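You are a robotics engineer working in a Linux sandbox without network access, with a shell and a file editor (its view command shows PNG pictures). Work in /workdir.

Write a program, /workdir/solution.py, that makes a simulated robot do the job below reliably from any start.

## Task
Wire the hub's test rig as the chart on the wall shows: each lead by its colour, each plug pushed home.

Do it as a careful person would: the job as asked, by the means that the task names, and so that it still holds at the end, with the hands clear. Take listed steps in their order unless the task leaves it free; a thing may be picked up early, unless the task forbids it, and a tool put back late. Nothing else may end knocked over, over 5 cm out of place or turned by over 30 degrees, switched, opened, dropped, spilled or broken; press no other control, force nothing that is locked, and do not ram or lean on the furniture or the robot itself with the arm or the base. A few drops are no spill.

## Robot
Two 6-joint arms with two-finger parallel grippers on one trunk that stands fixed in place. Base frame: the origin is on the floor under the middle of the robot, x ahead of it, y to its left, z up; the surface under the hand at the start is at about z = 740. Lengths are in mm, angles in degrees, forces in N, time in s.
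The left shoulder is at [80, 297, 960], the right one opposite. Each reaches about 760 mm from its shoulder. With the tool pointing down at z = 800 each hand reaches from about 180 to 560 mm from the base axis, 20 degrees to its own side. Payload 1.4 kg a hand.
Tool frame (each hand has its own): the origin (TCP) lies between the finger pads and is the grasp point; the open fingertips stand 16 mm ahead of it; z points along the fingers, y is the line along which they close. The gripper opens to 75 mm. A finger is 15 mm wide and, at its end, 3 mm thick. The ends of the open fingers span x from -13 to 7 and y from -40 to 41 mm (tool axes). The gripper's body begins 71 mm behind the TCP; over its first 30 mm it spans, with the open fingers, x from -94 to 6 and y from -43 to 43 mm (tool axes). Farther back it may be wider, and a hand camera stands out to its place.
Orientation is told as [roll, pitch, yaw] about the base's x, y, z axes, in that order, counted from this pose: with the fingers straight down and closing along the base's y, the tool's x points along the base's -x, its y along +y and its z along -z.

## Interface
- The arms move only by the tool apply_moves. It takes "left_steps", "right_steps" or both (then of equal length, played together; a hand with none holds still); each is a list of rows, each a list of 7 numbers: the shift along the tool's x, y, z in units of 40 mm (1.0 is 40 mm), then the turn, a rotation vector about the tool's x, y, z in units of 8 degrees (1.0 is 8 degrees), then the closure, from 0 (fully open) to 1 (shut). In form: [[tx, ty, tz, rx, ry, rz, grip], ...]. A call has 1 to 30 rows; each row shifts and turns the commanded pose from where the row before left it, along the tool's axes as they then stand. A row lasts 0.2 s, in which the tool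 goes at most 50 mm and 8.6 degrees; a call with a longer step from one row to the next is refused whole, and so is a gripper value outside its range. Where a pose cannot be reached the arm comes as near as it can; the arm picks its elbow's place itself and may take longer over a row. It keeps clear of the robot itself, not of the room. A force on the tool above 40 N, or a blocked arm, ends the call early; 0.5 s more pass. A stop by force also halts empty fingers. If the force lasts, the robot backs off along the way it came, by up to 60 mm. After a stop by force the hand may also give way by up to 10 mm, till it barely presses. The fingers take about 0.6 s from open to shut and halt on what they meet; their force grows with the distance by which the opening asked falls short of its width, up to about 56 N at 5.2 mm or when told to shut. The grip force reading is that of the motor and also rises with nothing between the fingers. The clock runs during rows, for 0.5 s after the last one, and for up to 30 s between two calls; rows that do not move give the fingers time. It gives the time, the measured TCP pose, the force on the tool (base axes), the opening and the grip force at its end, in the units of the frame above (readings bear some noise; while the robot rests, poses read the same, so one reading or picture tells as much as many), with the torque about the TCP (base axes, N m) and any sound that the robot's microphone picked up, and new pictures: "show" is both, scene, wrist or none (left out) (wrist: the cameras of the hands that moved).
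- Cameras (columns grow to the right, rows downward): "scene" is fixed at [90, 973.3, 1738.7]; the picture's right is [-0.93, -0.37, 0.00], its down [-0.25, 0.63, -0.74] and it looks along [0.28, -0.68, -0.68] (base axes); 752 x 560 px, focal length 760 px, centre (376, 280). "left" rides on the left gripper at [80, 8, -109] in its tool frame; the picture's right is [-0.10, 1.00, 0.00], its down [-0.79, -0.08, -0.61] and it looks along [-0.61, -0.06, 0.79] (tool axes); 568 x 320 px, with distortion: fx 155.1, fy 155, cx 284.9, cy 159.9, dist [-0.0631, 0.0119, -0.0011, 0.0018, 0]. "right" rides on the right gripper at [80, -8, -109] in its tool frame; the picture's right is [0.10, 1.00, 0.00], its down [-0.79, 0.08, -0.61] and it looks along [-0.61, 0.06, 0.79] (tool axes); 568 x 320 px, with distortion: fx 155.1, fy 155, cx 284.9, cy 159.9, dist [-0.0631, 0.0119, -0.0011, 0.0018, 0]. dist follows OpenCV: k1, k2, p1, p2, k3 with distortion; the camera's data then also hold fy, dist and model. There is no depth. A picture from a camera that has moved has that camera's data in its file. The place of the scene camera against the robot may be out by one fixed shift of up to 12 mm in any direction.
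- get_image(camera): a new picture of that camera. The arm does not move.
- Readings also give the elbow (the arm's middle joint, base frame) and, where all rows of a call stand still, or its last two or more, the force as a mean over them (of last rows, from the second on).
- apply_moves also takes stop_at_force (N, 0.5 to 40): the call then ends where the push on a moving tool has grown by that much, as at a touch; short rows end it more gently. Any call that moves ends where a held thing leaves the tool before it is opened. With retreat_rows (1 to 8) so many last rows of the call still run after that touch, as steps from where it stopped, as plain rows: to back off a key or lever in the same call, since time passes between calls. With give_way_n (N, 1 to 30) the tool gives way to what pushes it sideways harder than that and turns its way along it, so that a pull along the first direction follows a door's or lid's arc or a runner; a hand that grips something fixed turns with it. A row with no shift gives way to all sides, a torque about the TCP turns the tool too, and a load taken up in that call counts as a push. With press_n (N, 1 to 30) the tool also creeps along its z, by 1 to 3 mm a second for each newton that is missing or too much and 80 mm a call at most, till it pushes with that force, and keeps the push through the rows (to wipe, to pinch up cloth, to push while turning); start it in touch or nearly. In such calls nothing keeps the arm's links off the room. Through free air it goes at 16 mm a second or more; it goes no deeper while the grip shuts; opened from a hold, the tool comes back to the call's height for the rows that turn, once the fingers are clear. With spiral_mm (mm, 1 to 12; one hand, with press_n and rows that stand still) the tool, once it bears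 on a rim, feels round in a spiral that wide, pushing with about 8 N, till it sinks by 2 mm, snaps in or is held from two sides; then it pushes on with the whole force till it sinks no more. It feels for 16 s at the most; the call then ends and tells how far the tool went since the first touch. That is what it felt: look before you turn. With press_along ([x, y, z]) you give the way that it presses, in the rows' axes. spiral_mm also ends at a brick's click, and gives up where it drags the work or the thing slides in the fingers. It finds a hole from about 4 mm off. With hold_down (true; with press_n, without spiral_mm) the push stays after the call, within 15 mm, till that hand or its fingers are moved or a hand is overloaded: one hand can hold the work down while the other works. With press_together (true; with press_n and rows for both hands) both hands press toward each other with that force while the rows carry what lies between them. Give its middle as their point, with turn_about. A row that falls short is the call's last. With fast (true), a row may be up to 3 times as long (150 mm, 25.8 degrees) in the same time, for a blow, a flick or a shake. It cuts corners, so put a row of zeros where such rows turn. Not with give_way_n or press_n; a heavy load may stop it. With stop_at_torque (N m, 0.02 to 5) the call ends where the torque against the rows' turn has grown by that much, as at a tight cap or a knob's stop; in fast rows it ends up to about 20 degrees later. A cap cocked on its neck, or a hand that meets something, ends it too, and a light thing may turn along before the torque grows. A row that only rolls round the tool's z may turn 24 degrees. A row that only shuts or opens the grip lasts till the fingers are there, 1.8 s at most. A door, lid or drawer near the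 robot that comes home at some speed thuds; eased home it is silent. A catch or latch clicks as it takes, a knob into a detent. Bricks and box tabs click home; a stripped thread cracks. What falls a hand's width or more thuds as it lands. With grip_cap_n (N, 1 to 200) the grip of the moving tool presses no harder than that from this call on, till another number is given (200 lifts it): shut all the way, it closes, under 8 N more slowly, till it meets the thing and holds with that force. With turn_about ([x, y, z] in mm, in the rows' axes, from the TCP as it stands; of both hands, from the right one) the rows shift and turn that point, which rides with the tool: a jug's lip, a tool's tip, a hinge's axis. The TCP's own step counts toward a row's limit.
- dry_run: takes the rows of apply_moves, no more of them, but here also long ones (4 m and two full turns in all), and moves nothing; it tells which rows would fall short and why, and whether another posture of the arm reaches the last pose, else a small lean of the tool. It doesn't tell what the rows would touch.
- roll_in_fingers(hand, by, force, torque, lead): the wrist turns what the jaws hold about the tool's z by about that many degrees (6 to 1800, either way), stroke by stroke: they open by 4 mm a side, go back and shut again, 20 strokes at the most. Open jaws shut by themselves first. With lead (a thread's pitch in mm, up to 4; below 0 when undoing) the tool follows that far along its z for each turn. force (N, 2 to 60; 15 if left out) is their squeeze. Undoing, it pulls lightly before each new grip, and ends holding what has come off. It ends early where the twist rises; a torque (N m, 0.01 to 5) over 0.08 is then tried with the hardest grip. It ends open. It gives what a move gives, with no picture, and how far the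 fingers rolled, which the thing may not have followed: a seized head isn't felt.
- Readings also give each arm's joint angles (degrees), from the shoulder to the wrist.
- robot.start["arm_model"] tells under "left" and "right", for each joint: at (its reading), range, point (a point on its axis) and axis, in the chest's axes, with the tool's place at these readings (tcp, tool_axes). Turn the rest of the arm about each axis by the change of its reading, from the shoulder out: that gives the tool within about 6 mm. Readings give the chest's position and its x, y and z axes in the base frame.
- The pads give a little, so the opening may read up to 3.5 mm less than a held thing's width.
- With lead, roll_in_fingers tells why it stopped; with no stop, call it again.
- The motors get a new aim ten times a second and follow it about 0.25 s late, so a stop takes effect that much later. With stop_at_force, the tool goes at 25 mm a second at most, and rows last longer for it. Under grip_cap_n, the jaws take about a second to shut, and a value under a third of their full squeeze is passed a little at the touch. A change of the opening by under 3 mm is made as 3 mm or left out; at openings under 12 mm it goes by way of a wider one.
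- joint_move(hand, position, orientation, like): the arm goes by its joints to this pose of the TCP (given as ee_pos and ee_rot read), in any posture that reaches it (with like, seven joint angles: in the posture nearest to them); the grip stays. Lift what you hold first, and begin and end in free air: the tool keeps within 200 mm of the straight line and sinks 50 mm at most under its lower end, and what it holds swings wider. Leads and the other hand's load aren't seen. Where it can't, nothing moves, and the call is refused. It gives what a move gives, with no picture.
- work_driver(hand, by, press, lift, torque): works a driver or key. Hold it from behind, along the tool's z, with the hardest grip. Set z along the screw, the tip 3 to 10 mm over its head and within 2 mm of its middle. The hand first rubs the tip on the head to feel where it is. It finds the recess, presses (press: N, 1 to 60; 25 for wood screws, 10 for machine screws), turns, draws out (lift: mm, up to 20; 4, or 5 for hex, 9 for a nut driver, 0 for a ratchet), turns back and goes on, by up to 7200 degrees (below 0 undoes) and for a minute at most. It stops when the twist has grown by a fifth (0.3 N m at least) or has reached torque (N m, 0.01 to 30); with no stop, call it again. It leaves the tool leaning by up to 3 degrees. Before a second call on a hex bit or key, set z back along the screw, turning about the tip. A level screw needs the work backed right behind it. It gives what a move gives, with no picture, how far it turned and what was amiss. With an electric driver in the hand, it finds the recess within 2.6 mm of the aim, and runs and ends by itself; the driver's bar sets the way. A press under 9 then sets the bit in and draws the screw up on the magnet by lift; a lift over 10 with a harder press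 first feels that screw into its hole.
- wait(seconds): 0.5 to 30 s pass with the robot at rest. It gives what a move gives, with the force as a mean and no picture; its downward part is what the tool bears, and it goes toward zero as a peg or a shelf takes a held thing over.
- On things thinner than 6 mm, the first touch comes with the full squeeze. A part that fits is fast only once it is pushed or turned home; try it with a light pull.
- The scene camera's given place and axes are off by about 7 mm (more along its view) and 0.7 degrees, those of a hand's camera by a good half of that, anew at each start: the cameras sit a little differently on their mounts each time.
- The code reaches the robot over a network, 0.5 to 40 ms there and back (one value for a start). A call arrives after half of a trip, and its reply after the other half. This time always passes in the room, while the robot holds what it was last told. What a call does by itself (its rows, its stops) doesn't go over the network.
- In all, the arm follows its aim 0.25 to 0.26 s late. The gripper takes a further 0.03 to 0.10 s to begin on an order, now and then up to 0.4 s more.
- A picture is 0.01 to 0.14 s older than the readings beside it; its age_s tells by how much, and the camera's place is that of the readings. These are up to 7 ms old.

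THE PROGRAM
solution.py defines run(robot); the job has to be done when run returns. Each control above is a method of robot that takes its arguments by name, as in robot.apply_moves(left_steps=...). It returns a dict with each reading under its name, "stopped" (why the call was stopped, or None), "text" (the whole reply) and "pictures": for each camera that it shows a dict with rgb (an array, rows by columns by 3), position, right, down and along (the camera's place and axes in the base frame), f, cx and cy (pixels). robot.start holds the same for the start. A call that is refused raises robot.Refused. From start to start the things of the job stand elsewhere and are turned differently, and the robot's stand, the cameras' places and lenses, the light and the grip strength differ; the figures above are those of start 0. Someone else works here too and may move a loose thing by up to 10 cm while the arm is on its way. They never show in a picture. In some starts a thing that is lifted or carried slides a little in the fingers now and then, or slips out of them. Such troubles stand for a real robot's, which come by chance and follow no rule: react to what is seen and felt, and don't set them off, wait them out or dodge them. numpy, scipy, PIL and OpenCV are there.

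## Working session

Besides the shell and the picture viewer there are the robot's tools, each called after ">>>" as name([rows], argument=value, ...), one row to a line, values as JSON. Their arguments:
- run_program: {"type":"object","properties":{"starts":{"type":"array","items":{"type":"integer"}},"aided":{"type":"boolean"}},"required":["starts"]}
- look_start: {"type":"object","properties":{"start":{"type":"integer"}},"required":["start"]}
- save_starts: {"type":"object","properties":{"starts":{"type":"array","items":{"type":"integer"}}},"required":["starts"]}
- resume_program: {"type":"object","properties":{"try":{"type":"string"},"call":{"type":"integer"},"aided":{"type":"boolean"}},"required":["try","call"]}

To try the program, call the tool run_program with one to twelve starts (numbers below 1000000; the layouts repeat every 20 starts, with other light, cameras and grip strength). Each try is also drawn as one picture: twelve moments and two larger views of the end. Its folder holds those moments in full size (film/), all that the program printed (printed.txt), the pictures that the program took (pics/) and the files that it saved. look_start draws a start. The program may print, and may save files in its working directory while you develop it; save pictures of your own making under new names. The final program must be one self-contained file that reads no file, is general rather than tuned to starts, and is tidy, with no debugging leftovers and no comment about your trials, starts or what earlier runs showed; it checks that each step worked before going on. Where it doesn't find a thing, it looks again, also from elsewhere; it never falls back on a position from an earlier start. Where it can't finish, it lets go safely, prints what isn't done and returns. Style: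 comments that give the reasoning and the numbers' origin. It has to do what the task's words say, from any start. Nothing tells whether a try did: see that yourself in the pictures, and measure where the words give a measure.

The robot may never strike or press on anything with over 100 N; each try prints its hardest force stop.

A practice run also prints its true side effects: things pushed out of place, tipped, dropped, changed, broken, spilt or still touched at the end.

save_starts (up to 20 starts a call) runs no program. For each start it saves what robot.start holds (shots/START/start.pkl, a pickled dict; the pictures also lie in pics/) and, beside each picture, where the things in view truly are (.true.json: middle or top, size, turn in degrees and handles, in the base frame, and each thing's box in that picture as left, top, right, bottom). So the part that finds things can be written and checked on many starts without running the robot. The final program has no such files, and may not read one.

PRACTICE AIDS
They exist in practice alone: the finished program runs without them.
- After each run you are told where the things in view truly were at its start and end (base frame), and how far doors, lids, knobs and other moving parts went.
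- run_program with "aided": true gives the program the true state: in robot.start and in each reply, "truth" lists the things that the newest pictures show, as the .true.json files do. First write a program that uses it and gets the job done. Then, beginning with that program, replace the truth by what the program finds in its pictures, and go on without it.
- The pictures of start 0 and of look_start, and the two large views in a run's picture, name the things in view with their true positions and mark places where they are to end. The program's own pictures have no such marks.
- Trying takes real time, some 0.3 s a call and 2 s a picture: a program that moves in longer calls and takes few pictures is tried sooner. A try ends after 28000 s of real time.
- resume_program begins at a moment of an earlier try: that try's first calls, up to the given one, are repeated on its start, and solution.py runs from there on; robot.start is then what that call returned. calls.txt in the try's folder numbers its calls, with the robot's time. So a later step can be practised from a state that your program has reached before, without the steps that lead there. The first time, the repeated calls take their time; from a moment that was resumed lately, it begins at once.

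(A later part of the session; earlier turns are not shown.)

```bash
cd /workdir && sed -n 1851,2234p solution.py
```

```text
    def landing_costs(self, grasp, plugs, trailing):
        """Places for the held point of a lifted lead, with their costs for the plugs, which lie `trailing` from it."""
        loose = grasp.loose
        middle = np.mean([mouth_of(name)[1, 3] for name in self.chart[loose.colour]])
        skew = np.degrees(np.arctan2(*(grasp.place - grasp.point)[1::-1]))
        yaws = grasp.point[2] - skew * np.linspace(1, 0, 5)   # the first turns the held leg to the rig
        places = grid(np.arange(-40, -215, -10) - trailing[0, 0], middle + np.arange(-160, 161, 8), yaws)
        room, clutter = self.taken_room(loose.colour, True), loose.bench.clutter(plugs)
        costs = np.abs(places[:, 2] - yaws[0]) / 100
        for its in places * [1, 1, 0] + trailing[:, None]:
            costs += np.abs(its - [-110, middle, 0]) @ [1 / 300, 1 / 400, 0]
            costs += np.clip(intrusion(room, loose.plug, its) + 15, 0, 40) / 40
            costs += 1.5 * mean_at(self.hanging_cords(loose.colour), its, FOOTPRINT)
            costs += self.crowding(clutter, loose, its, cord=1, uncrossed=False)
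            costs += ramp(self.active.rig[0, 3] + its[:, 0], 360, 300)   # the U behind them would climb the stand
        return places, costs

    @staticmethod
    def crowding(clutter, loose, places, cord=1.5, uncrossed=True):
        """The cost of lying on other leads, beyond the plug's mate (which would twist the cord) or off the bench."""
        costs = 4 * mean_at(clutter, places, grid(range(-36, 9, 2), range(-18, 19, 2)))
        costs += cord * mean_at(clutter, places, grid(range(-100, -36, 3), range(-8, 9, 2)))
        if loose.mate and uncrossed:
            mate = loose.mate.place[1]
            costs += 1.5 * ramp((places[:, 1] - mate) * np.sign(loose.place[1] - mate), 26, 10)
        return costs + 99 * (np.abs(places[:, 1] + 353) > 378)   # the bench reaches from y = 46 to -752

    def best_place(self, hand, grasp, places, costs, roll, haste):
        """The cheapest place in reach, and the tool's pose there. `haste` is what a direct grasp next is worth."""
        best, least = None, 50
        for k in np.argsort(costs):
            if costs[k] > least:
                break
            direct = lying_at(grasp.loose.plug, *places[k]) @ grasp_of(plug_for(grasp.loose.socket))
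            cost = costs[k] + haste * (not any(each.reaches(direct) for each in (self.left, self.right)))
            for lean in LEANS[LEANS.index(grasp.lean):][:4] if cost < least else []:
                goal = grasp.tool(places[k], lean, roll)
                if hand.reaches(goal, shift(z=22) @ goal) and is_clear(goal, 28, self.seated):
                    best, least = (places[k], goal), cost
                    break
        return best

    # --- doing

    def close_on(self, hand, grasp):
        """Come down and shut the fingers. Returns whether they hold what they were meant to."""
        loose, goal, by_body = grasp.loose, grasp.tool(grasp.place), grasp.station == BODY
        self.use(hand)
        if not by_body:   # only fingers that bear on the bench get below a cord's middle
            view = hand.take(shift(z=-2) @ goal, grasp.width + 12, grasp.height + loose.raised + 2, 4.2)
        elif (loose.askew or grasp.direct and self.failures[loose.socket] % 2) and hand.reaches(grasp.askew()):
            view = hand.take(goal, grasp.width + 9, grasp.height + 2, 4, grasp.askew())
        else:
            view = hand.take(goal, grasp.width + 12, grasp.height + loose.raised, 5)
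        # The width between the fingers tells the plug's kind better than the pictures do. A cord reads under 4 mm.
        felt = [(socket, plug) for socket in [loose.socket] + self.empty_sockets(loose.colour)
                for plug in postures(socket) if by_body and view and hand.holds(plug)]
        if by_body and view and not felt and 0 < hand.gap() - plug_for(loose.socket).reads < 2.6:
            # Unless another cord is caught too, the plug is rolled half way and held across its corners.
            if abs(loose.roll) > 10 or mean_at(loose.bench.clutter([loose]), grasp.point, AROUND)[0] < 0.03:
                felt = [(loose.socket, plug) for plug in postures(loose.socket)[1:]]
        if felt:
            loose.socket, loose.plug = felt[0]
            grasp.held = held_at(view, shift(*view.dragged) @ lying_at(loose.plug, *loose.place))
            grasp.direct &= view.tool[2, 3] - goal[2, 3] < 2.2 and loose.plug is plug_for(loose.socket)
            return True
        self.tried.append(grasp.point)
        if by_body and view and hand.gap() < 3:
            self.phantoms.append(loose.place)
        if by_body or not view or hand.gap() > 4:
            hand.let_go(max(grasp.width, hand.gap()))
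            return False
        return True

    def pick_up(self, loose, direct):
        """Take hold of a plug and slide it out from under other leads. Returns the hand and its grasp, or None."""
        loose.examine()
        hand, grasp = self.choose_grasp(loose, direct) or (None, None)
        if not grasp:
            self.phantoms.append(loose.place)
            return None
        if not self.close_on(hand, grasp):
            return None
        place = behind(loose.place, self.overlap(loose) if grasp.station == BODY else 0)
        place = place if hand.reaches(shift(8) @ grasp.tool(place)) else loose.place
        front = max(behind(place, -10)[0], grasp.point[0] + place[0] - loose.place[0])
        hand.move(shift(min(0, -46 - front), 0, 6) @ grasp.tool(place), step=20)   # seated plugs reach to x = -38
        return hand, grasp

    def overlap(self, loose):
        """How far a plug has to slide back before it is lifted, lest its front take another cord along."""
        cords = self.hanging_cords(loose.colour)
        if mean_at(cords, loose.place, grid(range(-52, -30, 3), (-10, 10)))[0] > 0.4:   # the fingers would catch one
            return 0
        front = grid(range(-8, 14, 2), range(-14, 15, 2))
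        lying, hanging = (mean_at(each, loose.place, front)[0] for each in (loose.bench.clutter([loose]), cords))
        return 22 if lying > 0.08 or hanging > 0.4 else 0

    def set_aside(self, hand, grasp, places, costs, lifted=False, haste=0.7):
        """Lay the held plug down in the best of these places; one that lay on its side is rolled over."""
        loose, rolls, room = grasp.loose, (0,), self.taken_room(grasp.loose.colour)
        if grasp.station == BODY and loose.plug is not plug_for(loose.socket):
            self.on_side[loose.socket] += 1
            roll = ROLL * (-1) ** self.on_side[loose.socket]   # which way the cord lets it lie flat is not known
            if self.seated.intersection(self.chart[loose.colour]) and not grasp.reverse:
                roll, lifted = self.wring(hand, loose), True
            rolls = (roll, 0.7 * roll, 0)
        elif grasp.station != BODY and (grasp.station < -62 or intrusion(room, loose.plug, grasp.place)[0] > 5):
            (places, costs), haste = self.drawing_costs(grasp), 0.2
        found = next(filter(None, (self.best_place(hand, grasp, places, costs, roll, haste) for roll in rolls)), None)
        place, goal = found or (grasp.place, grasp.tool(grasp.place))
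        # Sliding keeps the lead flat and draws it out from under others, but the fingers must not meet any.
        way = np.linspace(grasp.point, np.r_[carry(goal, [0, 0, 16])[:2], grasp.point[2]], 12)
        low = not lifted and View.sample(room, on_map(way, grid([0], [-9, 9]))).max() < 0
        hand.lay_down(goal, low)
        self.staged.append(place)
        self.on_top += [] if low or grasp.station != BODY else [place]
        self.expected[loose.colour] = [place] + ([loose.mate.place] if loose.mate else [])

    def wring(self, hand, loose):
        """Carry the held plug in an arc over its seated mate and back. Returns the roll that goes the same way.

        A twist that has set in the cord holds the plug on its side, and brings it back from any roll
        of the wrist. The arc twists the cord by some 300 degrees, of which it keeps about a quarter turn.
        """
        (mate,) = self.seated.intersection(self.chart[loose.colour])
        y = mouth_of(mate)[1, 3]
        radius = cord_length(self.chart[loose.colour]) - 48   # a slacker cord would throw a loop
        side, way = np.sign(mouth_of(loose.socket)[1, 3] - y), []
        for angle, yaw in ((25, 0), (55, 0), (90, 10), (120, 40), (145, 65), (158, 70)):
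            bend = (-110, y + side * radius * np.cos(np.radians(angle)), radius * np.sin(np.radians(angle)))
            tool = pose(euler(yaw=-side * yaw), bend) @ shift(50) @ grasp_of(loose.plug)   # it bends behind the cone
            way += [tool for tool in [hand.aloft(tool, tool[2, 3])] if tool is not None]
        hand.move(shift(z=50) @ hand.tool(hand.bound_for), *way, step=35)
        hand.go()
        hand.move(*way[::-1], step=35)
        hand.go()
        return -side * ROLL

    def open_out(self, hand, grasp):
        """Carry a lead's first plug sideways to its socket: that opens its U and leaves the mate well before the rig.

        Rising on the way keeps the U from standing up. Near a seated cord the
        plug has to rise over that first, and it hangs the higher the nearer the rig.
        """
        loose, here = grasp.loose, hand.tool(hand.bound_for)
        place, end = place_of(here @ grasp.held), mouth_of(loose.socket)[1, 3]
        x, y = min(place[0], -56), place[1] + np.clip(end - place[1], -55, 55)
        if intrusion(self.taken_room(loose.colour), loose.plug, np.linspace(place, [x, y, place[2]], 6)).max() > -12:
            hand.move(shift(z=np.interp(place[0], (-160, -80), (18, 57))) @ here, step=30)
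            hand.pause()
        way = [pose(euler(yaw=place[2] / 2), (x, y, 20)), shift(x, end, 22)]
        hand.move(*[T @ inverse(grasp.held) for T in way], step=30)

    def deliver(self, hand, grasp):
        """Carry the held plug to its socket and push it home, or else lay it down again."""
        loose, mate, mouth = grasp.loose, grasp.loose.mate, mouth_of(grasp.loose.socket)
        y, end = loose.place[1], mouth[1, 3]
        if mate:
            self.open_out(hand, grasp)
        if hand.bring(loose.plug, grasp.held, mouth):
            home = hand.plug_in(loose.plug, grasp.held, mouth)
            if home or not hand.withdraw():   # one that sticks half way is left to the inspection
                hand.let_go(loose.plug.body[1])
                self.seated.add(loose.socket)
                dragged = mate.place + [0, 0.1 * (end - y), 0] if mate else loose.place
                self.expected[loose.colour] = [dragged for _ in self.empty_sockets(loose.colour)]
                return
            loose.place = np.array([-80, end, 0])
        self.failures[loose.socket] += 1
        if hand.gap() < 2:   # it has slipped out somewhere on the way
            self.expected[loose.colour][0] = np.array([-80, (y + end) / 2, 0])
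        else:
            self.set_aside(hand, grasp, *self.staging_costs(hand, loose), lifted=True)

    def make_room(self, colour):
        """Move the later leads' plugs out of where this lead's cord is going to hang. Returns whether any was there."""
        def depth(places):
            return intrusion(self.bights[colour], PLUGS["round"], places).max()

        if colour == "orange":   # there is no room beside that one, so what lies under it is lifted out afterwards
            return False
        moves = self.shifted.total()
        for other in list(LEADS)[:list(LEADS).index(colour):-1]:
            while self.expected[other] and self.shifted[colour, other] < 4:
                allowed = 3 + 5 * self.shifted[colour, other]   # a cord draws its plug back a little after each move
                if depth(self.expected[other]) < allowed:
                    break
                self.shifted[colour, other] += 1
                plugs = self.sight(other, lambda loose: depth(loose.place))
                plugs = [loose for loose in plugs if depth(loose.place) > allowed]
                if not plugs:
                    self.shifted[colour, other] += 1
                    break
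                plans = [(loose, *self.waiting_costs(loose, both=len(plugs) > 1)) for loose in plugs]
                loose, places, costs = min(plans, key=lambda plan: plan[2].min())
                taken = self.pick_up(loose, direct=False)
                if taken:
                    self.set_aside(*taken, places, costs, haste=0.3)
        return self.shifted.total() > moves

    def take_seated(self, socket, farther_back=0.0):
        """Take a plug where it sits in its socket. Returns the hand, and the plug's pose in it or None.

        One that hangs half out can't be held straight, so it is unplugged and laid on the bench.
        """
        plug, mouth = plug_for(socket), mouth_of(socket)
        hand = self.use(self.hand_for(socket, place_of(mouth)))
        grasp = shift(-farther_back) @ grasp_of(plug)
        pitch, yaw = fit_seated(hand.come_over(mouth @ grasp, plug.body[2] + 1), plug, mouth)
        self.drooped[socket] += pitch < 0
        if pitch < 0 and self.drooped[socket] % 2 == 0:   # it was just put in anew, so a cord across it may deceive
            pitch = yaw = 0.0
        sits = levered(plug, mouth, 0, np.clip(yaw, -12, 12))   # turned farther, the hand would meet the box
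        aside = carry(levered(plug, mouth, pitch, 0.8 * yaw), [BODY, 0, 0]) - carry(sits, [BODY, 0, 0])
        aside *= [0, 1, 1] * np.array(pitch < 0)
        spacing = min(abs(s - SOCKETS[socket][0]) for name, (s, _) in SOCKETS.items() if name != socket)
        opening = min(spacing, 36) - 5 - abs(aside[1])   # the fingers half way to the next socket
        view = hand.take(shift(*aside) @ sits @ grasp, opening, plug.body[2] + 1 - aside[2], 3.2)
        if not (view and hand.holds(plug)):
            return hand, None
        if pitch == 0:
            return hand, held_at(view, sits)
        if hand.withdraw():
            self.strike_off(socket)
            grasp = self.holding(socket, np.array([-80, mouth[1, 3], 0]), inverse(grasp))
            self.set_aside(hand, grasp, *self.staging_costs(hand, grasp.loose), lifted=True)
        return hand, None

    def holding(self, socket, place, held):
        """The grasp on a plug that was not picked up from the bench, as if it had lain at this place."""
        loose = Loose(self.colour_for(socket), socket, place, [], Bench())
        grasp = Grasp(loose, behind(place, -BODY), BODY, LEAN, False)
        grasp.held = held
        return grasp

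    def pull_through(self, colour):
        """Free a lead whose second plug is lost or caught: unplug the first and lift it till all hangs clear.

        The second is then let down behind the bights, on top of all, and the first goes back in.
        """
        (socket,), (other,) = self.seated.intersection(self.chart[colour]), self.empty_sockets(colour)
        hand, held = self.take_seated(socket)
        y = mouth_of(socket)[1, 3]
        if held is None or not hand.withdraw():
            hand.let_go(plug_for(socket).body[1])
            return
        self.seated.remove(socket)
        back = max(-155, 375 - hand.rig[0, 3])   # it lands up to 100 mm behind the hand, and has to be within reach
        there = np.clip(y + 100 * np.sign(mouth_of(other)[1, 3] - y), -680, -40)
        hand.move(leaning([-70, y, 60], LEAN), leaning([-120, y, 150], LEAN), step=25)
        hand.hoist(leaning([back, there, 0], LEAN), cord_length(self.chart[colour]) + 10)
        hand.move(leaning([back - 15, y, 130], LEAN), step=25)
        self.deliver(hand, self.holding(socket, np.array([back - 35, there, 0]), held))

    def is_buried(self, loose):
        """Whether a plug lies under a seated cord's bight."""
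        return (intrusion(self.taken_room(loose.colour), loose.plug, loose.place)[0] > 8
                and not any(apart(loose.place, place) < 45 for place in self.on_top))

    def lift_out(self, plugs):
        """Take a loose lead by the middle of its cord, lift it clear of what lies over it and lay it in the open."""
        hand, colour = self.active, plugs[0].colour
        for _ in range(2):
            self.follow_cords(hand, plugs)
            grasps = [self.best_grasp(hand, loose, direct=False, lifting=True) for loose in plugs]
            grasp = min(filter(None, grasps), key=lambda grasp: grasp.cost, default=None)
            if grasp and grasp.cost < 1.2:
                break
        if not grasp or not self.close_on(hand, grasp):
            return False
        # The plugs hang nearly under the hand, which draws back by a leg's length as it comes down: so they point
        # at the rig, however the lead lay. Let straight down, the cord would fold and keep a twist.
        trailing = grid([min(-grasp.station, 165)], (20, -20), [0])
        places, costs = self.landing_costs(grasp, plugs, trailing)
        grasp.place = grasp.point
        place, goal = self.best_place(hand, grasp, places, costs, 0, 0) or (grasp.place, grasp.tool(grasp.place))
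        self.expected[colour] = list(place * [1, 1, 0] + trailing)
        over = shift(min(self.expected[colour][0][0] - 20, -90) - goal[0, 3]) @ goal
        hand.hoist(over, cord_length(self.chart[colour]) + 30 + grasp.station)
        hand.lay_down(goal)
        self.on_top += self.expected[colour]
        return True

    def wire(self, colour):
        """Plug a lead in. Each step puts a plug into its socket, or at least where it can be taken better.

        A cord keeps its U shape, so a plug drags its mate along. The one that
        has farthest to go outwards goes first: that opens the U, where moving
        inwards would wind it into a loop.
        """
        def urgency(loose):
            side = 1 if loose.socket == self.chart[colour][0] else -1
            outwards = side * (mouth_of(loose.socket)[1, 3] - loose.place[1])
            outwards += 60 * (loose.socket == "supply 12 V")   # its mate then swings away from the widest bight
            stubborn = self.on_side[loose.socket] // 2   # such a one can be wrung once its mate is in
            return (outwards if effort < PATIENCE else -outwards) - 999 * stubborn

        effort, lifts = 0, 0
        most_lifts = 3 if plug_for(self.chart[colour][0]).round else 1   # each may leave a flat plug on its side
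        self.on_top, self.staged = [], []
        for _ in range(16):   # two steps do as a rule; a lead that needs more than these waits for the next round
            empty = self.empty_sockets(colour)
            if not empty or self.active.reading["time"] > TIME_LIMIT:
                return
            self.firm.clear()
            if effort >= PATIENCE and len(empty) == 1:
                self.pull_through(colour)
                effort = 0
                continue
            self.make_room(colour)
            plugs = self.sight(colour, urgency)
            if self.make_room(colour):   # for what that look has shown
                continue
            if not plugs and len(empty) == 2:
                return
            if len(empty) == 2 and (lifts < most_lifts and any(map(self.is_buried, plugs)) or effort > 3 + 4 * lifts):
                lifts += 1
                if self.lift_out(plugs):
                    continue
            effort += 1 if plugs else PATIENCE
            taken = plugs and self.pick_up(plugs[0], direct=True)
            if taken:
                hand, grasp = taken
                if grasp.direct and hand.reaches(shift(3) @ mouth_of(plugs[0].socket) @ grasp_of(plugs[0].plug)):
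                    self.deliver(hand, grasp)
                    effort = 0 if plugs[0].socket in self.seated else effort + 1
                else:
                    self.set_aside(hand, grasp, *self.staging_costs(hand, plugs[0]))

    def press_again(self, socket):
        """Push a seated plug once more: work beside it may have drawn it out a little, which hardly shows."""
        plug, mouth = plug_for(socket), mouth_of(socket)
        self.left.heard = self.right.heard = ""
        hand, held = self.take_seated(socket, 3)   # so the fingers clear the box even if it is far from home
        if held is not None:
            start = hand.tool()[0, 3]
            hand.push_home(plug, held, mouth, PUSHES[:1])   # straight, as rocking can lever a seated plug out
            if abs(hand.tool()[0, 3] - start) < 1.5:   # one that is home gives by 0.3 mm; any other gets another turn
                self.firm.add(socket)
        hand.let_go(plug.body[1])
        hand.go()
        if "pop" in hand.heard.split("snap")[-1]:   # some plug's catch has let go
            self.firm.clear()

    def work(self):
        """Wire, inspect and press again, round after round, until all plugs are in and have stayed firm."""
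        if not (self.find_rig() and self.survey()):
            print("Not done: no lead is wired, as the rig or its chart could not be made out.")
            return
        self.bights = {colour: bight(sockets) for colour, sockets in self.chart.items()}
        for _ in range(8):
            for colour in LEADS:
                self.wire(colour)
            self.inspect()
            if len(self.seated) == len(SOCKETS):
                if self.firm == self.seated:
                    return
                for socket in SOCKETS if self.active is self.left else reversed(SOCKETS):
                    if socket not in self.firm:
                        self.press_again(socket)
            if self.active.reading["time"] > TIME_LIMIT:
                return

    def finish(self):
        """Open the fingers, take the hand away from the rig and tell what is left undone."""
        self.active.grip(max(self.active.opening, self.active.gap() + 10))
        self.park(self.active)
        for colour, sockets in (self.chart or {}).items():
            for socket in sockets:
                if socket not in self.seated:
                    print("Not done: the %s lead is not in %s." % (colour, socket))
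                elif socket not in self.firm:
                    print("Not checked: the %s lead is in %s, but may not be right home." % (colour, socket))


def run(robot):
    job = Job(robot)
    try:
        job.work()
    except robot.Refused as refusal:
        print("Not done: the robot refused a move, so the work ends here: %s" % refusal)
    finally:
        job.finish()
```

>>> run_program(starts=[152,153,154,155,156,157,158,159,160,161,162,163], aided=false)

```text
start 152: the program ran to its end; ended at 949 s after 865 calls; force stops 0; side effects: none; picture: runs/044_start152/film.png
truly, at the start (base frame, mm): black test lead middle [393.0, 300.0, 742.0]; black round plug middle [489.0, 300.0, 745.0], turned -102.0 degrees; black round plug middle [480.0, 261.0, 745.0], turned -102.0 degrees; orange test lead middle [344.0, 148.0, 742.0]; orange network plug middle [440.0, 164.0, 746.0], turned -93.0 degrees; orange network plug middle [438.0, 124.0, 746.0], turned -93.0 degrees; grey test lead middle [283.0, -46.0, 742.0]; grey wide plug middle [391.0, -22.0, 744.0], turned -88.0 degrees; grey narrow plug middle [391.0, -62.0, 743.0], turned -88.0 degrees; white test lead middle [383.0, 75.0, 742.0]; white round plug middle [476.0, 51.0, 745.0], turned -117.0 degrees; white round plug middle [458.0, 15.0, 745.0], turned -117.0 degrees; green test lead middle [382.0, -127.0, 743.0]; green wide plug middle [487.0, -91.0, 744.0], turned -81.0 degrees; green narrow plug middle [492.0, -131.0, 743.0], turned -84.0 degrees; red test lead middle [311.0, -150.0, 742.0]
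truly, at the end (base frame, mm): black test lead middle [437.0, 137.0, 785.0]; black round plug middle [528.0, 91.0, 788.0], turned 90.0 degrees; black round plug middle [528.0, 191.0, 788.0], turned 90.0 degrees; orange test lead middle [437.0, 257.0, 769.0]; orange network plug middle [530.0, 287.0, 788.0], turned -90.0 degrees; orange network plug middle [530.0, 227.0, 788.0], turned -90.0 degrees; grey test lead middle [435.0, 55.0, 766.0]; grey wide plug middle [527.0, 155.0, 788.0], turned -90.0 degrees; grey narrow plug middle [526.0, -45.0, 788.0], turned -90.0 degrees; white test lead middle [435.0, 16.0, 776.0]; white round plug middle [528.0, 51.0, 788.0], turned -90.0 degrees; white round plug middle [528.0, -16.0, 788.0], turned -89.0 degrees; green test lead middle [426.0, -176.0, 766.0]; green wide plug middle [527.0, -105.0, 788.0], turned -90.0 degrees; green narrow plug middle [526.0, -246.0, 788.0], turned -90.0 degrees; red test lead middle [443.0, -200.0, 765.0]

start 153: the program ran to its end; ended at 947 s after 930 calls; force stops 0; side effects: none; picture: runs/044_start153/film.png
truly, at the start (base frame, mm): black test lead middle [311.0, 242.0, 746.0]; black round plug middle [346.0, 325.0, 745.0], turned 160.0 degrees; black round plug middle [386.0, 299.0, 745.0], turned 125.0 degrees; orange test lead middle [339.0, 246.0, 753.0]; orange network plug middle [432.0, 252.0, 747.0], turned -102.0 degrees; orange network plug middle [432.0, 217.0, 747.0], turned -25.0 degrees; grey test lead middle [314.0, 176.0, 743.0]; grey wide plug middle [420.0, 151.0, 744.0], turned -113.0 degrees; grey narrow plug middle [405.0, 115.0, 743.0], turned -114.0 degrees; white test lead middle [300.0, 22.0, 742.0]; white round plug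 middle [394.0, 40.0, 745.0], turned -91.0 degrees; white round plug middle [393.0, 0.0, 745.0], turned -91.0 degrees; green test lead middle [381.0, -99.0, 742.0]; green wide plug middle [469.0, -32.0, 744.0], turned -61.0 degrees; green narrow plug middle [486.0, -68.0, 743.0], turned -64.0 degrees; red test lead middle [379.0, -135.0, 743.0]
truly, at the end (base frame, mm): black test lead middle [452.0, 179.0, 779.0]; black round plug middle [528.0, 241.0, 788.0], turned 89.0 degrees; black round plug middle [528.0, 141.0, 788.0], turned 89.0 degrees; orange test lead middle [442.0, 307.0, 773.0]; orange network plug middle [529.0, 337.0, 788.0], turned 90.0 degrees; orange network plug middle [529.0, 277.0, 788.0], turned 89.0 degrees; grey test lead middle [435.0, 110.0, 770.0]; grey wide plug middle [527.0, 205.0, 788.0], turned -90.0 degrees; grey narrow plug middle [526.0, 5.0, 788.0], turned -90.0 degrees; white test lead middle [436.0, 70.0, 771.0]; white round plug middle [528.0, 101.0, 788.0], turned -91.0 degrees; white round plug middle [528.0, 35.0, 788.0], turned -91.0 degrees; green test lead middle [426.0, -126.0, 766.0]; green wide plug middle [528.0, -55.0, 788.0], turned -90.0 degrees; green narrow plug middle [526.0, -196.0, 788.0], turned -90.0 degrees; red test lead middle [443.0, -147.0, 764.0]

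start 154: the program ran to its end; ended at 1100 s after 990 calls; force stops 0; side effects: none; picture: runs/044_start154/film.png
truly, at the start (base frame, mm): black test lead middle [361.0, 314.0, 742.0]; black round plug middle [455.0, 334.0, 745.0], turned -90.0 degrees; black round plug middle [455.0, 294.0, 745.0], turned -90.0 degrees; orange test lead middle [328.0, 238.0, 742.0]; orange network plug middle [426.0, 229.0, 746.0], turned -107.0 degrees; orange network plug middle [414.0, 191.0, 746.0], turned -107.0 degrees; grey test lead middle [335.0, 166.0, 742.0]; grey wide plug middle [443.0, 141.0, 744.0], turned -114.0 degrees; grey narrow plug middle [426.0, 105.0, 743.0], turned -114.0 degrees; white test lead middle [390.0, 88.0, 742.0]; white round plug middle [487.0, 82.0, 745.0], turned -114.0 degrees; white round plug middle [471.0, 46.0, 745.0], turned -114.0 degrees; green test lead middle [394.0, -64.0, 742.0]; green wide plug middle [502.0, -37.0, 744.0], turned -86.0 degrees; green narrow plug middle [503.0, -77.0, 743.0], turned -86.0 degrees; red test lead middle [327.0, -207.0, 742.0]
truly, at the end (base frame, mm): black test lead middle [448.0, 184.0, 775.0]; black round plug middle [528.0, 241.0, 788.0], turned 89.0 degrees; black round plug middle [528.0, 141.0, 788.0], turned 90.0 degrees; orange test lead middle [437.0, 307.0, 769.0]; orange network plug middle [530.0, 337.0, 788.0], turned -90.0 degrees; orange network plug middle [529.0, 277.0, 788.0], turned -90.0 degrees; grey test lead middle [435.0, 106.0, 765.0]; grey wide plug middle [528.0, 205.0, 788.0], turned -90.0 degrees; grey narrow plug middle [526.0, 5.0, 788.0], turned -90.0 degrees; white test lead middle [440.0, 55.0, 767.0]; white round plug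 middle [528.0, 101.0, 788.0], turned -90.0 degrees; white round plug middle [528.0, 35.0, 788.0], turned -90.0 degrees; green test lead middle [448.0, -136.0, 772.0]; green wide plug middle [527.0, -55.0, 788.0], turned -90.0 degrees; green narrow plug middle [526.0, -196.0, 788.0], turned -90.0 degrees; red test lead middle [454.0, -143.0, 764.0]

start 155: the program ran to its end; ended at 982 s after 927 calls; force stops 0; side effects: none; picture: runs/044_start155/film.png
truly, at the start (base frame, mm): black test lead middle [343.0, 422.0, 742.0]; black round plug middle [430.0, 381.0, 745.0], turned -128.0 degrees; black round plug middle [405.0, 349.0, 745.0], turned -128.0 degrees; orange test lead middle [236.0, 310.0, 742.0]; orange network plug middle [328.0, 276.0, 746.0], turned -122.0 degrees; orange network plug middle [307.0, 243.0, 746.0], turned -122.0 degrees; grey test lead middle [269.0, 197.0, 742.0]; grey wide plug middle [379.0, 206.0, 744.0], turned -96.0 degrees; grey narrow plug middle [373.0, 166.0, 743.0], turned -98.0 degrees; white test lead middle [349.0, 128.0, 742.0]; white round plug middle [441.0, 99.0, 745.0], turned -120.0 degrees; white round plug middle [420.0, 65.0, 745.0], turned -120.0 degrees; green test lead middle [267.0, 46.0, 742.0]; green wide plug middle [372.0, 11.0, 744.0], turned -118.0 degrees; green narrow plug middle [352.0, -23.0, 743.0], turned -118.0 degrees; red test lead middle [332.0, -64.0, 742.0]
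truly, at the end (base frame, mm): black test lead middle [387.0, 249.0, 788.0]; black round plug middle [478.0, 191.0, 788.0], turned 90.0 degrees; black round plug middle [478.0, 291.0, 788.0], turned 90.0 degrees; orange test lead middle [387.0, 357.0, 769.0]; orange network plug middle [480.0, 387.0, 788.0], turned -90.0 degrees; orange network plug middle [480.0, 327.0, 788.0], turned -90.0 degrees; grey test lead middle [385.0, 157.0, 765.0]; grey wide plug middle [478.0, 255.0, 788.0], turned -90.0 degrees; grey narrow plug middle [476.0, 55.0, 788.0], turned -90.0 degrees; white test lead middle [387.0, 119.0, 768.0]; white round plug middle [478.0, 151.0, 788.0], turned -90.0 degrees; white round plug middle [478.0, 85.0, 788.0], turned -90.0 degrees; green test lead middle [376.0, -76.0, 766.0]; green wide plug middle [478.0, -5.0, 788.0], turned -90.0 degrees; green narrow plug middle [476.0, -146.0, 788.0], turned -90.0 degrees; red test lead middle [393.0, -98.0, 766.0]

start 156: the program ran to its end; ended at 888 s after 826 calls; force stops 0; side effects: none; picture: runs/044_start156/film.png
truly, at the start (base frame, mm): black test lead middle [256.0, 178.0, 742.0]; black round plug middle [349.0, 200.0, 745.0], turned -89.0 degrees; black round plug middle [350.0, 160.0, 745.0], turned -89.0 degrees; orange test lead middle [248.0, 51.0, 742.0]; orange network plug middle [345.0, 63.0, 746.0], turned -95.0 degrees; orange network plug middle [342.0, 24.0, 746.0], turned -95.0 degrees; grey test lead middle [316.0, -27.0, 743.0]; grey wide plug middle [413.0, 25.0, 744.0], turned -69.0 degrees; grey narrow plug middle [412.0, 16.0, 752.0], turned -55.0 degrees; white test lead middle [387.0, -49.0, 743.0]; white round plug middle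 [486.0, -68.0, 745.0], turned -106.0 degrees; white round plug middle [461.0, -100.0, 745.0], turned -111.0 degrees; green test lead middle [301.0, -130.0, 742.0]; green wide plug middle [411.0, -132.0, 744.0], turned -102.0 degrees; green narrow plug middle [402.0, -171.0, 743.0], turned -102.0 degrees; red test lead middle [298.0, -292.0, 742.0]
truly, at the end (base frame, mm): black test lead middle [437.0, 94.0, 777.0]; black round plug middle [528.0, 141.0, 788.0], turned -90.0 degrees; black round plug middle [528.0, 41.0, 788.0], turned -90.0 degrees; orange test lead middle [437.0, 207.0, 770.0]; orange network plug middle [529.0, 237.0, 789.0], turned -90.0 degrees; orange network plug middle [530.0, 177.0, 788.0], turned -90.0 degrees; grey test lead middle [435.0, 5.0, 766.0]; grey wide plug middle [528.0, 105.0, 788.0], turned -90.0 degrees; grey narrow plug middle [526.0, -95.0, 788.0], turned -90.0 degrees; white test lead middle [434.0, -32.0, 784.0]; white round plug middle [528.0, 1.0, 788.0], turned -90.0 degrees; white round plug middle [528.0, -65.0, 788.0], turned -90.0 degrees; green test lead middle [426.0, -227.0, 766.0]; green wide plug middle [527.0, -155.0, 788.0], turned -90.0 degrees; green narrow plug middle [526.0, -296.0, 788.0], turned -90.0 degrees; red test lead middle [443.0, -246.0, 766.0]

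start 157: the program ran to its end; ended at 1045 s after 984 calls; force stops 0; side effects: none; picture: runs/044_start157/film.png
truly, at the start (base frame, mm): black test lead middle [291.0, 236.0, 742.0]; black round plug middle [385.0, 255.0, 745.0], turned -91.0 degrees; black round plug middle [384.0, 215.0, 745.0], turned -91.0 degrees; orange test lead middle [332.0, 163.0, 742.0]; orange network plug middle [435.0, 179.0, 746.0], turned -88.0 degrees; orange network plug middle [418.0, 131.0, 746.0], turned -92.0 degrees; grey test lead middle [327.0, 98.0, 742.0]; grey wide plug middle [437.0, 94.0, 744.0], turned -101.0 degrees; grey narrow plug middle [428.0, 55.0, 743.0], turned -106.0 degrees; white test lead middle [398.0, 28.0, 742.0]; white round plug middle [490.0, -3.0, 745.0], turned -122.0 degrees; white round plug middle [469.0, -37.0, 745.0], turned -121.0 degrees; green test lead middle [313.0, -117.0, 742.0]; green wide plug middle [419.0, -87.0, 744.0], turned -84.0 degrees; green narrow plug middle [422.0, -127.0, 743.0], turned -84.0 degrees; red test lead middle [405.0, -155.0, 742.0]
truly, at the end (base frame, mm): black test lead middle [450.0, 138.0, 770.0]; black round plug middle [528.0, 91.0, 788.0], turned -90.0 degrees; black round plug middle [528.0, 191.0, 788.0], turned -89.0 degrees; orange test lead middle [437.0, 257.0, 769.0]; orange network plug middle [529.0, 287.0, 788.0], turned -90.0 degrees; orange network plug middle [529.0, 227.0, 788.0], turned -90.0 degrees; grey test lead middle [435.0, 63.0, 764.0]; grey wide plug middle [528.0, 155.0, 788.0], turned -90.0 degrees; grey narrow plug middle [526.0, -45.0, 788.0], turned -90.0 degrees; white test lead middle [437.0, 18.0, 769.0]; white round plug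 middle [528.0, 51.0, 788.0], turned -90.0 degrees; white round plug middle [528.0, -15.0, 788.0], turned -89.0 degrees; green test lead middle [428.0, -172.0, 763.0]; green wide plug middle [528.0, -105.0, 788.0], turned -90.0 degrees; green narrow plug middle [526.0, -246.0, 788.0], turned -90.0 degrees; red test lead middle [448.0, -207.0, 770.0]

start 158: the program ran to its end; ended at 980 s after 870 calls; force stops 0; side effects: none; picture: runs/044_start158/film.png
truly, at the start (base frame, mm): black test lead middle [358.0, 403.0, 742.0]; black round plug middle [447.0, 439.0, 745.0], turned -80.0 degrees; black round plug middle [454.0, 400.0, 745.0], turned -80.0 degrees; orange test lead middle [358.0, 266.0, 742.0]; orange network plug middle [437.0, 323.0, 746.0], turned -66.0 degrees; orange network plug middle [453.0, 287.0, 746.0], turned -66.0 degrees; grey test lead middle [288.0, 177.0, 742.0]; grey wide plug middle [389.0, 223.0, 744.0], turned -76.0 degrees; grey narrow plug middle [397.0, 184.0, 743.0], turned -76.0 degrees; white test lead middle [394.0, 102.0, 743.0]; white round plug middle [469.0, 162.0, 745.0], turned -63.0 degrees; white round plug middle [488.0, 126.0, 745.0], turned -64.0 degrees; green test lead middle [326.0, 105.0, 746.0]; green wide plug middle [430.0, 68.0, 745.0], turned -117.0 degrees; green narrow plug middle [405.0, 28.0, 743.0], turned -125.0 degrees; red test lead middle [345.0, -105.0, 742.0]
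truly, at the end (base frame, mm): black test lead middle [436.0, 292.0, 779.0]; black round plug middle [528.0, 341.0, 788.0], turned -90.0 degrees; black round plug middle [528.0, 241.0, 788.0], turned -90.0 degrees; orange test lead middle [437.0, 407.0, 769.0]; orange network plug middle [529.0, 437.0, 788.0], turned -90.0 degrees; orange network plug middle [529.0, 377.0, 788.0], turned -90.0 degrees; grey test lead middle [434.0, 203.0, 766.0]; grey wide plug middle [528.0, 305.0, 788.0], turned -90.0 degrees; grey narrow plug middle [526.0, 105.0, 788.0], turned -90.0 degrees; white test lead middle [444.0, 165.0, 771.0]; white round plug middle [528.0, 135.0, 788.0], turned -90.0 degrees; white round plug middle [528.0, 201.0, 788.0], turned -90.0 degrees; green test lead middle [426.0, -24.0, 766.0]; green wide plug middle [528.0, 45.0, 788.0], turned -90.0 degrees; green narrow plug middle [526.0, -96.0, 788.0], turned -90.0 degrees; red test lead middle [443.0, -46.0, 767.0]

start 159: the program ran to its end; ended at 1016 s after 952 calls; force stops 0; side effects: none; picture: runs/044_start159/film.png
truly, at the start (base frame, mm): black test lead middle [404.0, 271.0, 743.0]; black round plug middle [483.0, 326.0, 745.0], turned -67.0 degrees; black round plug middle [499.0, 289.0, 745.0], turned -66.0 degrees; orange test lead middle [369.0, 249.0, 743.0]; orange network plug middle [465.0, 231.0, 746.0], turned -115.0 degrees; orange network plug middle [449.0, 194.0, 746.0], turned -110.0 degrees; grey test lead middle [279.0, 67.0, 742.0]; grey wide plug middle [370.0, 129.0, 744.0], turned -66.0 degrees; grey narrow plug middle [385.0, 92.0, 743.0], turned -66.0 degrees; white test lead middle [410.0, 90.0, 742.0]; white round plug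 middle [495.0, 130.0, 745.0], turned -111.0 degrees; white round plug middle [481.0, 93.0, 745.0], turned -111.0 degrees; green test lead middle [304.0, -97.0, 742.0]; green wide plug middle [392.0, -31.0, 744.0], turned -63.0 degrees; green narrow plug middle [409.0, -67.0, 743.0], turned -64.0 degrees; red test lead middle [373.0, -80.0, 744.0]
truly, at the end (base frame, mm): black test lead middle [436.0, 190.0, 777.0]; black round plug middle [528.0, 241.0, 788.0], turned -90.0 degrees; black round plug middle [528.0, 141.0, 788.0], turned -90.0 degrees; orange test lead middle [437.0, 307.0, 769.0]; orange network plug middle [529.0, 337.0, 788.0], turned -90.0 degrees; orange network plug middle [530.0, 277.0, 788.0], turned -90.0 degrees; grey test lead middle [435.0, 105.0, 764.0]; grey wide plug middle [528.0, 205.0, 788.0], turned -90.0 degrees; grey narrow plug middle [526.0, 5.0, 788.0], turned -89.0 degrees; white test lead middle [450.0, 35.0, 771.0]; white round plug middle [528.0, 101.0, 788.0], turned -90.0 degrees; white round plug middle [528.0, 35.0, 788.0], turned -90.0 degrees; green test lead middle [427.0, -134.0, 768.0]; green wide plug middle [527.0, -55.0, 788.0], turned -89.0 degrees; green narrow plug middle [526.0, -196.0, 788.0], turned -90.0 degrees; red test lead middle [442.0, -143.0, 764.0]

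start 160: the program ran to its end; ended at 894 s after 809 calls; force stops 0; side effects: none; picture: runs/044_start160/film.png
truly, at the start (base frame, mm): black test lead middle [289.0, 411.0, 743.0]; black round plug middle [388.0, 429.0, 745.0], turned -90.0 degrees; black round plug middle [377.0, 388.0, 745.0], turned -89.0 degrees; orange test lead middle [282.0, 359.0, 744.0]; orange network plug middle [377.0, 343.0, 746.0], turned -110.0 degrees; orange network plug middle [363.0, 305.0, 746.0], turned -113.0 degrees; grey test lead middle [277.0, 232.0, 742.0]; grey wide plug middle [388.0, 227.0, 744.0], turned -103.0 degrees; grey narrow plug middle [378.0, 188.0, 743.0], turned -103.0 degrees; white test lead middle [353.0, 138.0, 742.0]; white round plug middle [448.0, 130.0, 745.0], turned -107.0 degrees; white round plug middle [437.0, 91.0, 745.0], turned -107.0 degrees; green test lead middle [252.0, 79.0, 742.0]; green wide plug middle [362.0, 73.0, 744.0], turned -103.0 degrees; green narrow plug middle [352.0, 35.0, 743.0], turned -103.0 degrees; red test lead middle [314.0, -99.0, 743.0]
truly, at the end (base frame, mm): black test lead middle [386.0, 291.0, 778.0]; black round plug middle [478.0, 342.0, 788.0], turned -92.0 degrees; black round plug middle [478.0, 241.0, 788.0], turned -90.0 degrees; orange test lead middle [423.0, 367.0, 789.0]; orange network plug middle [479.0, 437.0, 788.0], turned -90.0 degrees; orange network plug middle [479.0, 377.0, 788.0], turned -90.0 degrees; grey test lead middle [385.0, 206.0, 766.0]; grey wide plug middle [477.0, 305.0, 788.0], turned -90.0 degrees; grey narrow plug middle [476.0, 105.0, 788.0], turned -90.0 degrees; white test lead middle [386.0, 170.0, 770.0]; white round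 plug middle [478.0, 201.0, 788.0], turned -90.0 degrees; white round plug middle [478.0, 135.0, 788.0], turned -90.0 degrees; green test lead middle [382.0, -9.0, 767.0]; green wide plug middle [477.0, 45.0, 788.0], turned -90.0 degrees; green narrow plug middle [476.0, -96.0, 788.0], turned -90.0 degrees; red test lead middle [393.0, -45.0, 767.0]

start 161: the program ran to its end; ended at 975 s after 874 calls; force stops 0; side effects: none; picture: runs/044_start161/film.png
truly, at the start (base frame, mm): black test lead middle [274.0, 283.0, 742.0]; black round plug middle [370.0, 273.0, 745.0], turned -108.0 degrees; black round plug middle [358.0, 235.0, 745.0], turned -108.0 degrees; orange test lead middle [297.0, 204.0, 742.0]; orange network plug middle [384.0, 162.0, 746.0], turned -128.0 degrees; orange network plug middle [360.0, 130.0, 746.0], turned -128.0 degrees; grey test lead middle [384.0, 30.0, 742.0]; grey wide plug middle [473.0, 94.0, 744.0], turned -65.0 degrees; grey narrow plug middle [491.0, 58.0, 743.0], turned -66.0 degrees; white test lead middle [360.0, -29.0, 744.0]; white round plug middle [455.0, -26.0, 745.0], turned -97.0 degrees; white round plug middle [451.0, -61.0, 745.0], turned -103.0 degrees; green test lead middle [318.0, -121.0, 742.0]; green wide plug middle [427.0, -100.0, 744.0], turned -84.0 degrees; green narrow plug middle [425.0, -139.0, 743.0], turned -89.0 degrees; red test lead middle [334.0, -180.0, 742.0]
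truly, at the end (base frame, mm): black test lead middle [444.0, 133.0, 781.0]; black round plug middle [528.0, 91.0, 788.0], turned -90.0 degrees; black round plug middle [528.0, 191.0, 788.0], turned -90.0 degrees; orange test lead middle [437.0, 256.0, 769.0]; orange network plug middle [530.0, 287.0, 788.0], turned -90.0 degrees; orange network plug middle [530.0, 227.0, 788.0], turned -90.0 degrees; grey test lead middle [436.0, 55.0, 763.0]; grey wide plug middle [528.0, 155.0, 788.0], turned -90.0 degrees; grey narrow plug middle [526.0, -45.0, 788.0], turned -90.0 degrees; white test lead middle [436.0, 19.0, 770.0]; white round plug middle [528.0, 51.0, 788.0], turned -90.0 degrees; white round plug middle [528.0, -15.0, 788.0], turned -89.0 degrees; green test lead middle [426.0, -176.0, 766.0]; green wide plug middle [528.0, -105.0, 788.0], turned -90.0 degrees; green narrow plug middle [526.0, -246.0, 788.0], turned -90.0 degrees; red test lead middle [443.0, -196.0, 766.0]

start 162: the program ran to its end; ended at 1161 s after 1076 calls; force stops 0; side effects: none; picture: runs/044_start162/film.png
truly, at the start (base frame, mm): black test lead middle [264.0, 164.0, 742.0]; black round plug middle [342.0, 221.0, 745.0], turned -66.0 degrees; black round plug middle [358.0, 185.0, 745.0], turned -66.0 degrees; orange test lead middle [363.0, 92.0, 742.0]; orange network plug middle [446.0, 144.0, 746.0], turned -70.0 degrees; orange network plug middle [460.0, 106.0, 746.0], turned -70.0 degrees; grey test lead middle [306.0, 20.0, 743.0]; grey wide plug middle [414.0, 41.0, 744.0], turned -89.0 degrees; grey narrow plug middle [413.0, 1.0, 744.0], turned -90.0 degrees; white test lead middle [384.0, 5.0, 742.0]; white round plug middle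 [480.0, 7.0, 745.0], turned -101.0 degrees; white round plug middle [473.0, -32.0, 745.0], turned -101.0 degrees; green test lead middle [359.0, -171.0, 742.0]; green wide plug middle [462.0, -125.0, 744.0], turned -75.0 degrees; green narrow plug middle [466.0, -166.0, 743.0], turned -74.0 degrees; red test lead middle [306.0, -232.0, 742.0]
truly, at the end (base frame, mm): black test lead middle [438.0, 92.0, 769.0]; black round plug middle [528.0, 141.0, 788.0], turned -90.0 degrees; black round plug middle [528.0, 41.0, 788.0], turned -91.0 degrees; orange test lead middle [437.0, 208.0, 769.0]; orange network plug middle [529.0, 237.0, 788.0], turned -91.0 degrees; orange network plug middle [529.0, 177.0, 788.0], turned -91.0 degrees; grey test lead middle [437.0, 17.0, 764.0]; grey wide plug middle [527.0, 105.0, 788.0], turned -90.0 degrees; grey narrow plug middle [526.0, -95.0, 788.0], turned -90.0 degrees; white test lead middle [449.0, -45.0, 772.0]; white round plug middle [528.0, 2.0, 789.0], turned 87.0 degrees; white round plug middle [528.0, -65.0, 788.0], turned 90.0 degrees; green test lead middle [426.0, -227.0, 766.0]; green wide plug middle [527.0, -155.0, 788.0], turned -90.0 degrees; green narrow plug middle [526.0, -296.0, 788.0], turned -90.0 degrees; red test lead middle [443.0, -248.0, 766.0]

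start 163: the program ran to its end; ended at 1067 s after 954 calls; force stops 1, the hardest at 40 N; side effects: none; picture: runs/044_start163/film.png
truly, at the start (base frame, mm): black test lead middle [372.0, 305.0, 742.0]; black round plug middle [464.0, 335.0, 745.0], turned -84.0 degrees; black round plug middle [468.0, 295.0, 745.0], turned -84.0 degrees; orange test lead middle [331.0, 177.0, 743.0]; orange network plug middle [423.0, 209.0, 746.0], turned -83.0 degrees; orange network plug middle [429.0, 170.0, 746.0], turned -83.0 degrees; grey test lead middle [303.0, 139.0, 743.0]; grey wide plug middle [405.0, 117.0, 744.0], turned -118.0 degrees; grey narrow plug middle [402.0, 85.0, 743.0], turned -108.0 degrees; white test lead middle [354.0, 6.0, 742.0]; white round plug middle [445.0, 36.0, 745.0], turned -84.0 degrees; white round plug middle [449.0, -4.0, 745.0], turned -84.0 degrees; green test lead middle [319.0, -51.0, 742.0]; green wide plug middle [427.0, -38.0, 744.0], turned -94.0 degrees; green narrow plug middle [427.0, -79.0, 743.0], turned -97.0 degrees; red test lead middle [314.0, -107.0, 742.0]
truly, at the end (base frame, mm): black test lead middle [444.0, 196.0, 783.0]; black round plug middle [528.0, 141.0, 788.0], turned -90.0 degrees; black round plug middle [528.0, 241.0, 788.0], turned -91.0 degrees; orange test lead middle [461.0, 260.0, 770.0]; orange network plug middle [529.0, 337.0, 788.0], turned -90.0 degrees; orange network plug middle [529.0, 277.0, 788.0], turned -90.0 degrees; grey test lead middle [445.0, 127.0, 763.0]; grey wide plug middle [527.0, 205.0, 788.0], turned -90.0 degrees; grey narrow plug middle [526.0, 5.0, 788.0], turned -90.0 degrees; white test lead middle [437.0, 69.0, 768.0];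 white round plug middle [528.0, 101.0, 788.0], turned -90.0 degrees; white round plug middle [528.0, 35.0, 788.0], turned -90.0 degrees; green test lead middle [426.0, -126.0, 766.0]; green wide plug middle [528.0, -55.0, 788.0], turned -90.0 degrees; green narrow plug middle [526.0, -196.0, 788.0], turned -90.0 degrees; red test lead middle [443.0, -146.0, 766.0]
```

```bash
cd /workdir && cmp solution.py dev/final_solution.py && echo same; for d in runs/044_start*; do echo "$d: [$(cat $d/printed.txt | tr '\n' '|' | cut -c1-300)]"; done; ls runs/044_start152 runs/044_start152/film; cat dev/picl.py dev/picv.py; tail -5 runs/044_start152/calls.txt | cut -c1-200
```

```text
same
runs/044_start152: []
runs/044_start153: []
runs/044_start154: []
runs/044_start155: []
runs/044_start156: []
runs/044_start157: []
runs/044_start158: []
runs/044_start159: []
runs/044_start160: []
runs/044_start161: []
runs/044_start162: []
runs/044_start163: []
runs/044_start152:
calls.txt
film
film.png
pics
printed.txt
solution.py

runs/044_start152/film:
00_0s.png
01_36s.png
02_75s.png
03_114s.png
04_159s.png
05_223s.png
06_343s.png
07_472s.png
08_616s.png
09_722s.png
10_844s.png
11_949s.png
# picl.py run from to : list of the pictures of an unlogged run, with call number and camera place
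from data import *
run=sys.argv[1]
calls=[l.split() for l in open(f'/workdir/runs/{run}/calls.txt')]
ns=[(int(c[0]),float(c[1])) for c in calls if c[3]=='get_image']
out=[]
for k,((n,t),f) in enumerate(zip(ns,files(run))):
    if int(sys.argv[2])<=n<=int(sys.argv[3]):
        p=json.load(open(f[:-3]+'json')); out.append('%d%s(%d,%d,%d)'%(n,'L' if 'left' in f else 'R',*p['position']))
print(' '.join(out))
# picv.py run scale cols n... : pictures of an unlogged run by call number
from data import *
run=sys.argv[1]; sc=float(sys.argv[2])
calls=[l.split() for l in open(f'/workdir/runs/{run}/calls.txt')]
ns=[int(c[0]) for c in calls if c[3]=='get_image']; F=files(run); ims=[]
for n in map(int,sys.argv[4:]):
    k=int(np.searchsorted(ns,n)); rgb=cv2.imread(F[k])[...,::-1].astype(np.float32)
    ims.append(label(cv2.resize(np.clip(rgb*150/np.percentile(rgb.mean(2),80),0,255)[::-1,::-1][50:,50:-50],None,fx=sc,fy=sc,interpolation=cv2.INTER_CUBIC),f'{ns[k]}'))
save('a',grid(ims,int(sys.argv[3])))
861 944.2 s apply_moves
862 944.2 s get_image
863 946.2 s apply_moves
864 946.2 s get_image
865 948.9 s apply_moves
```

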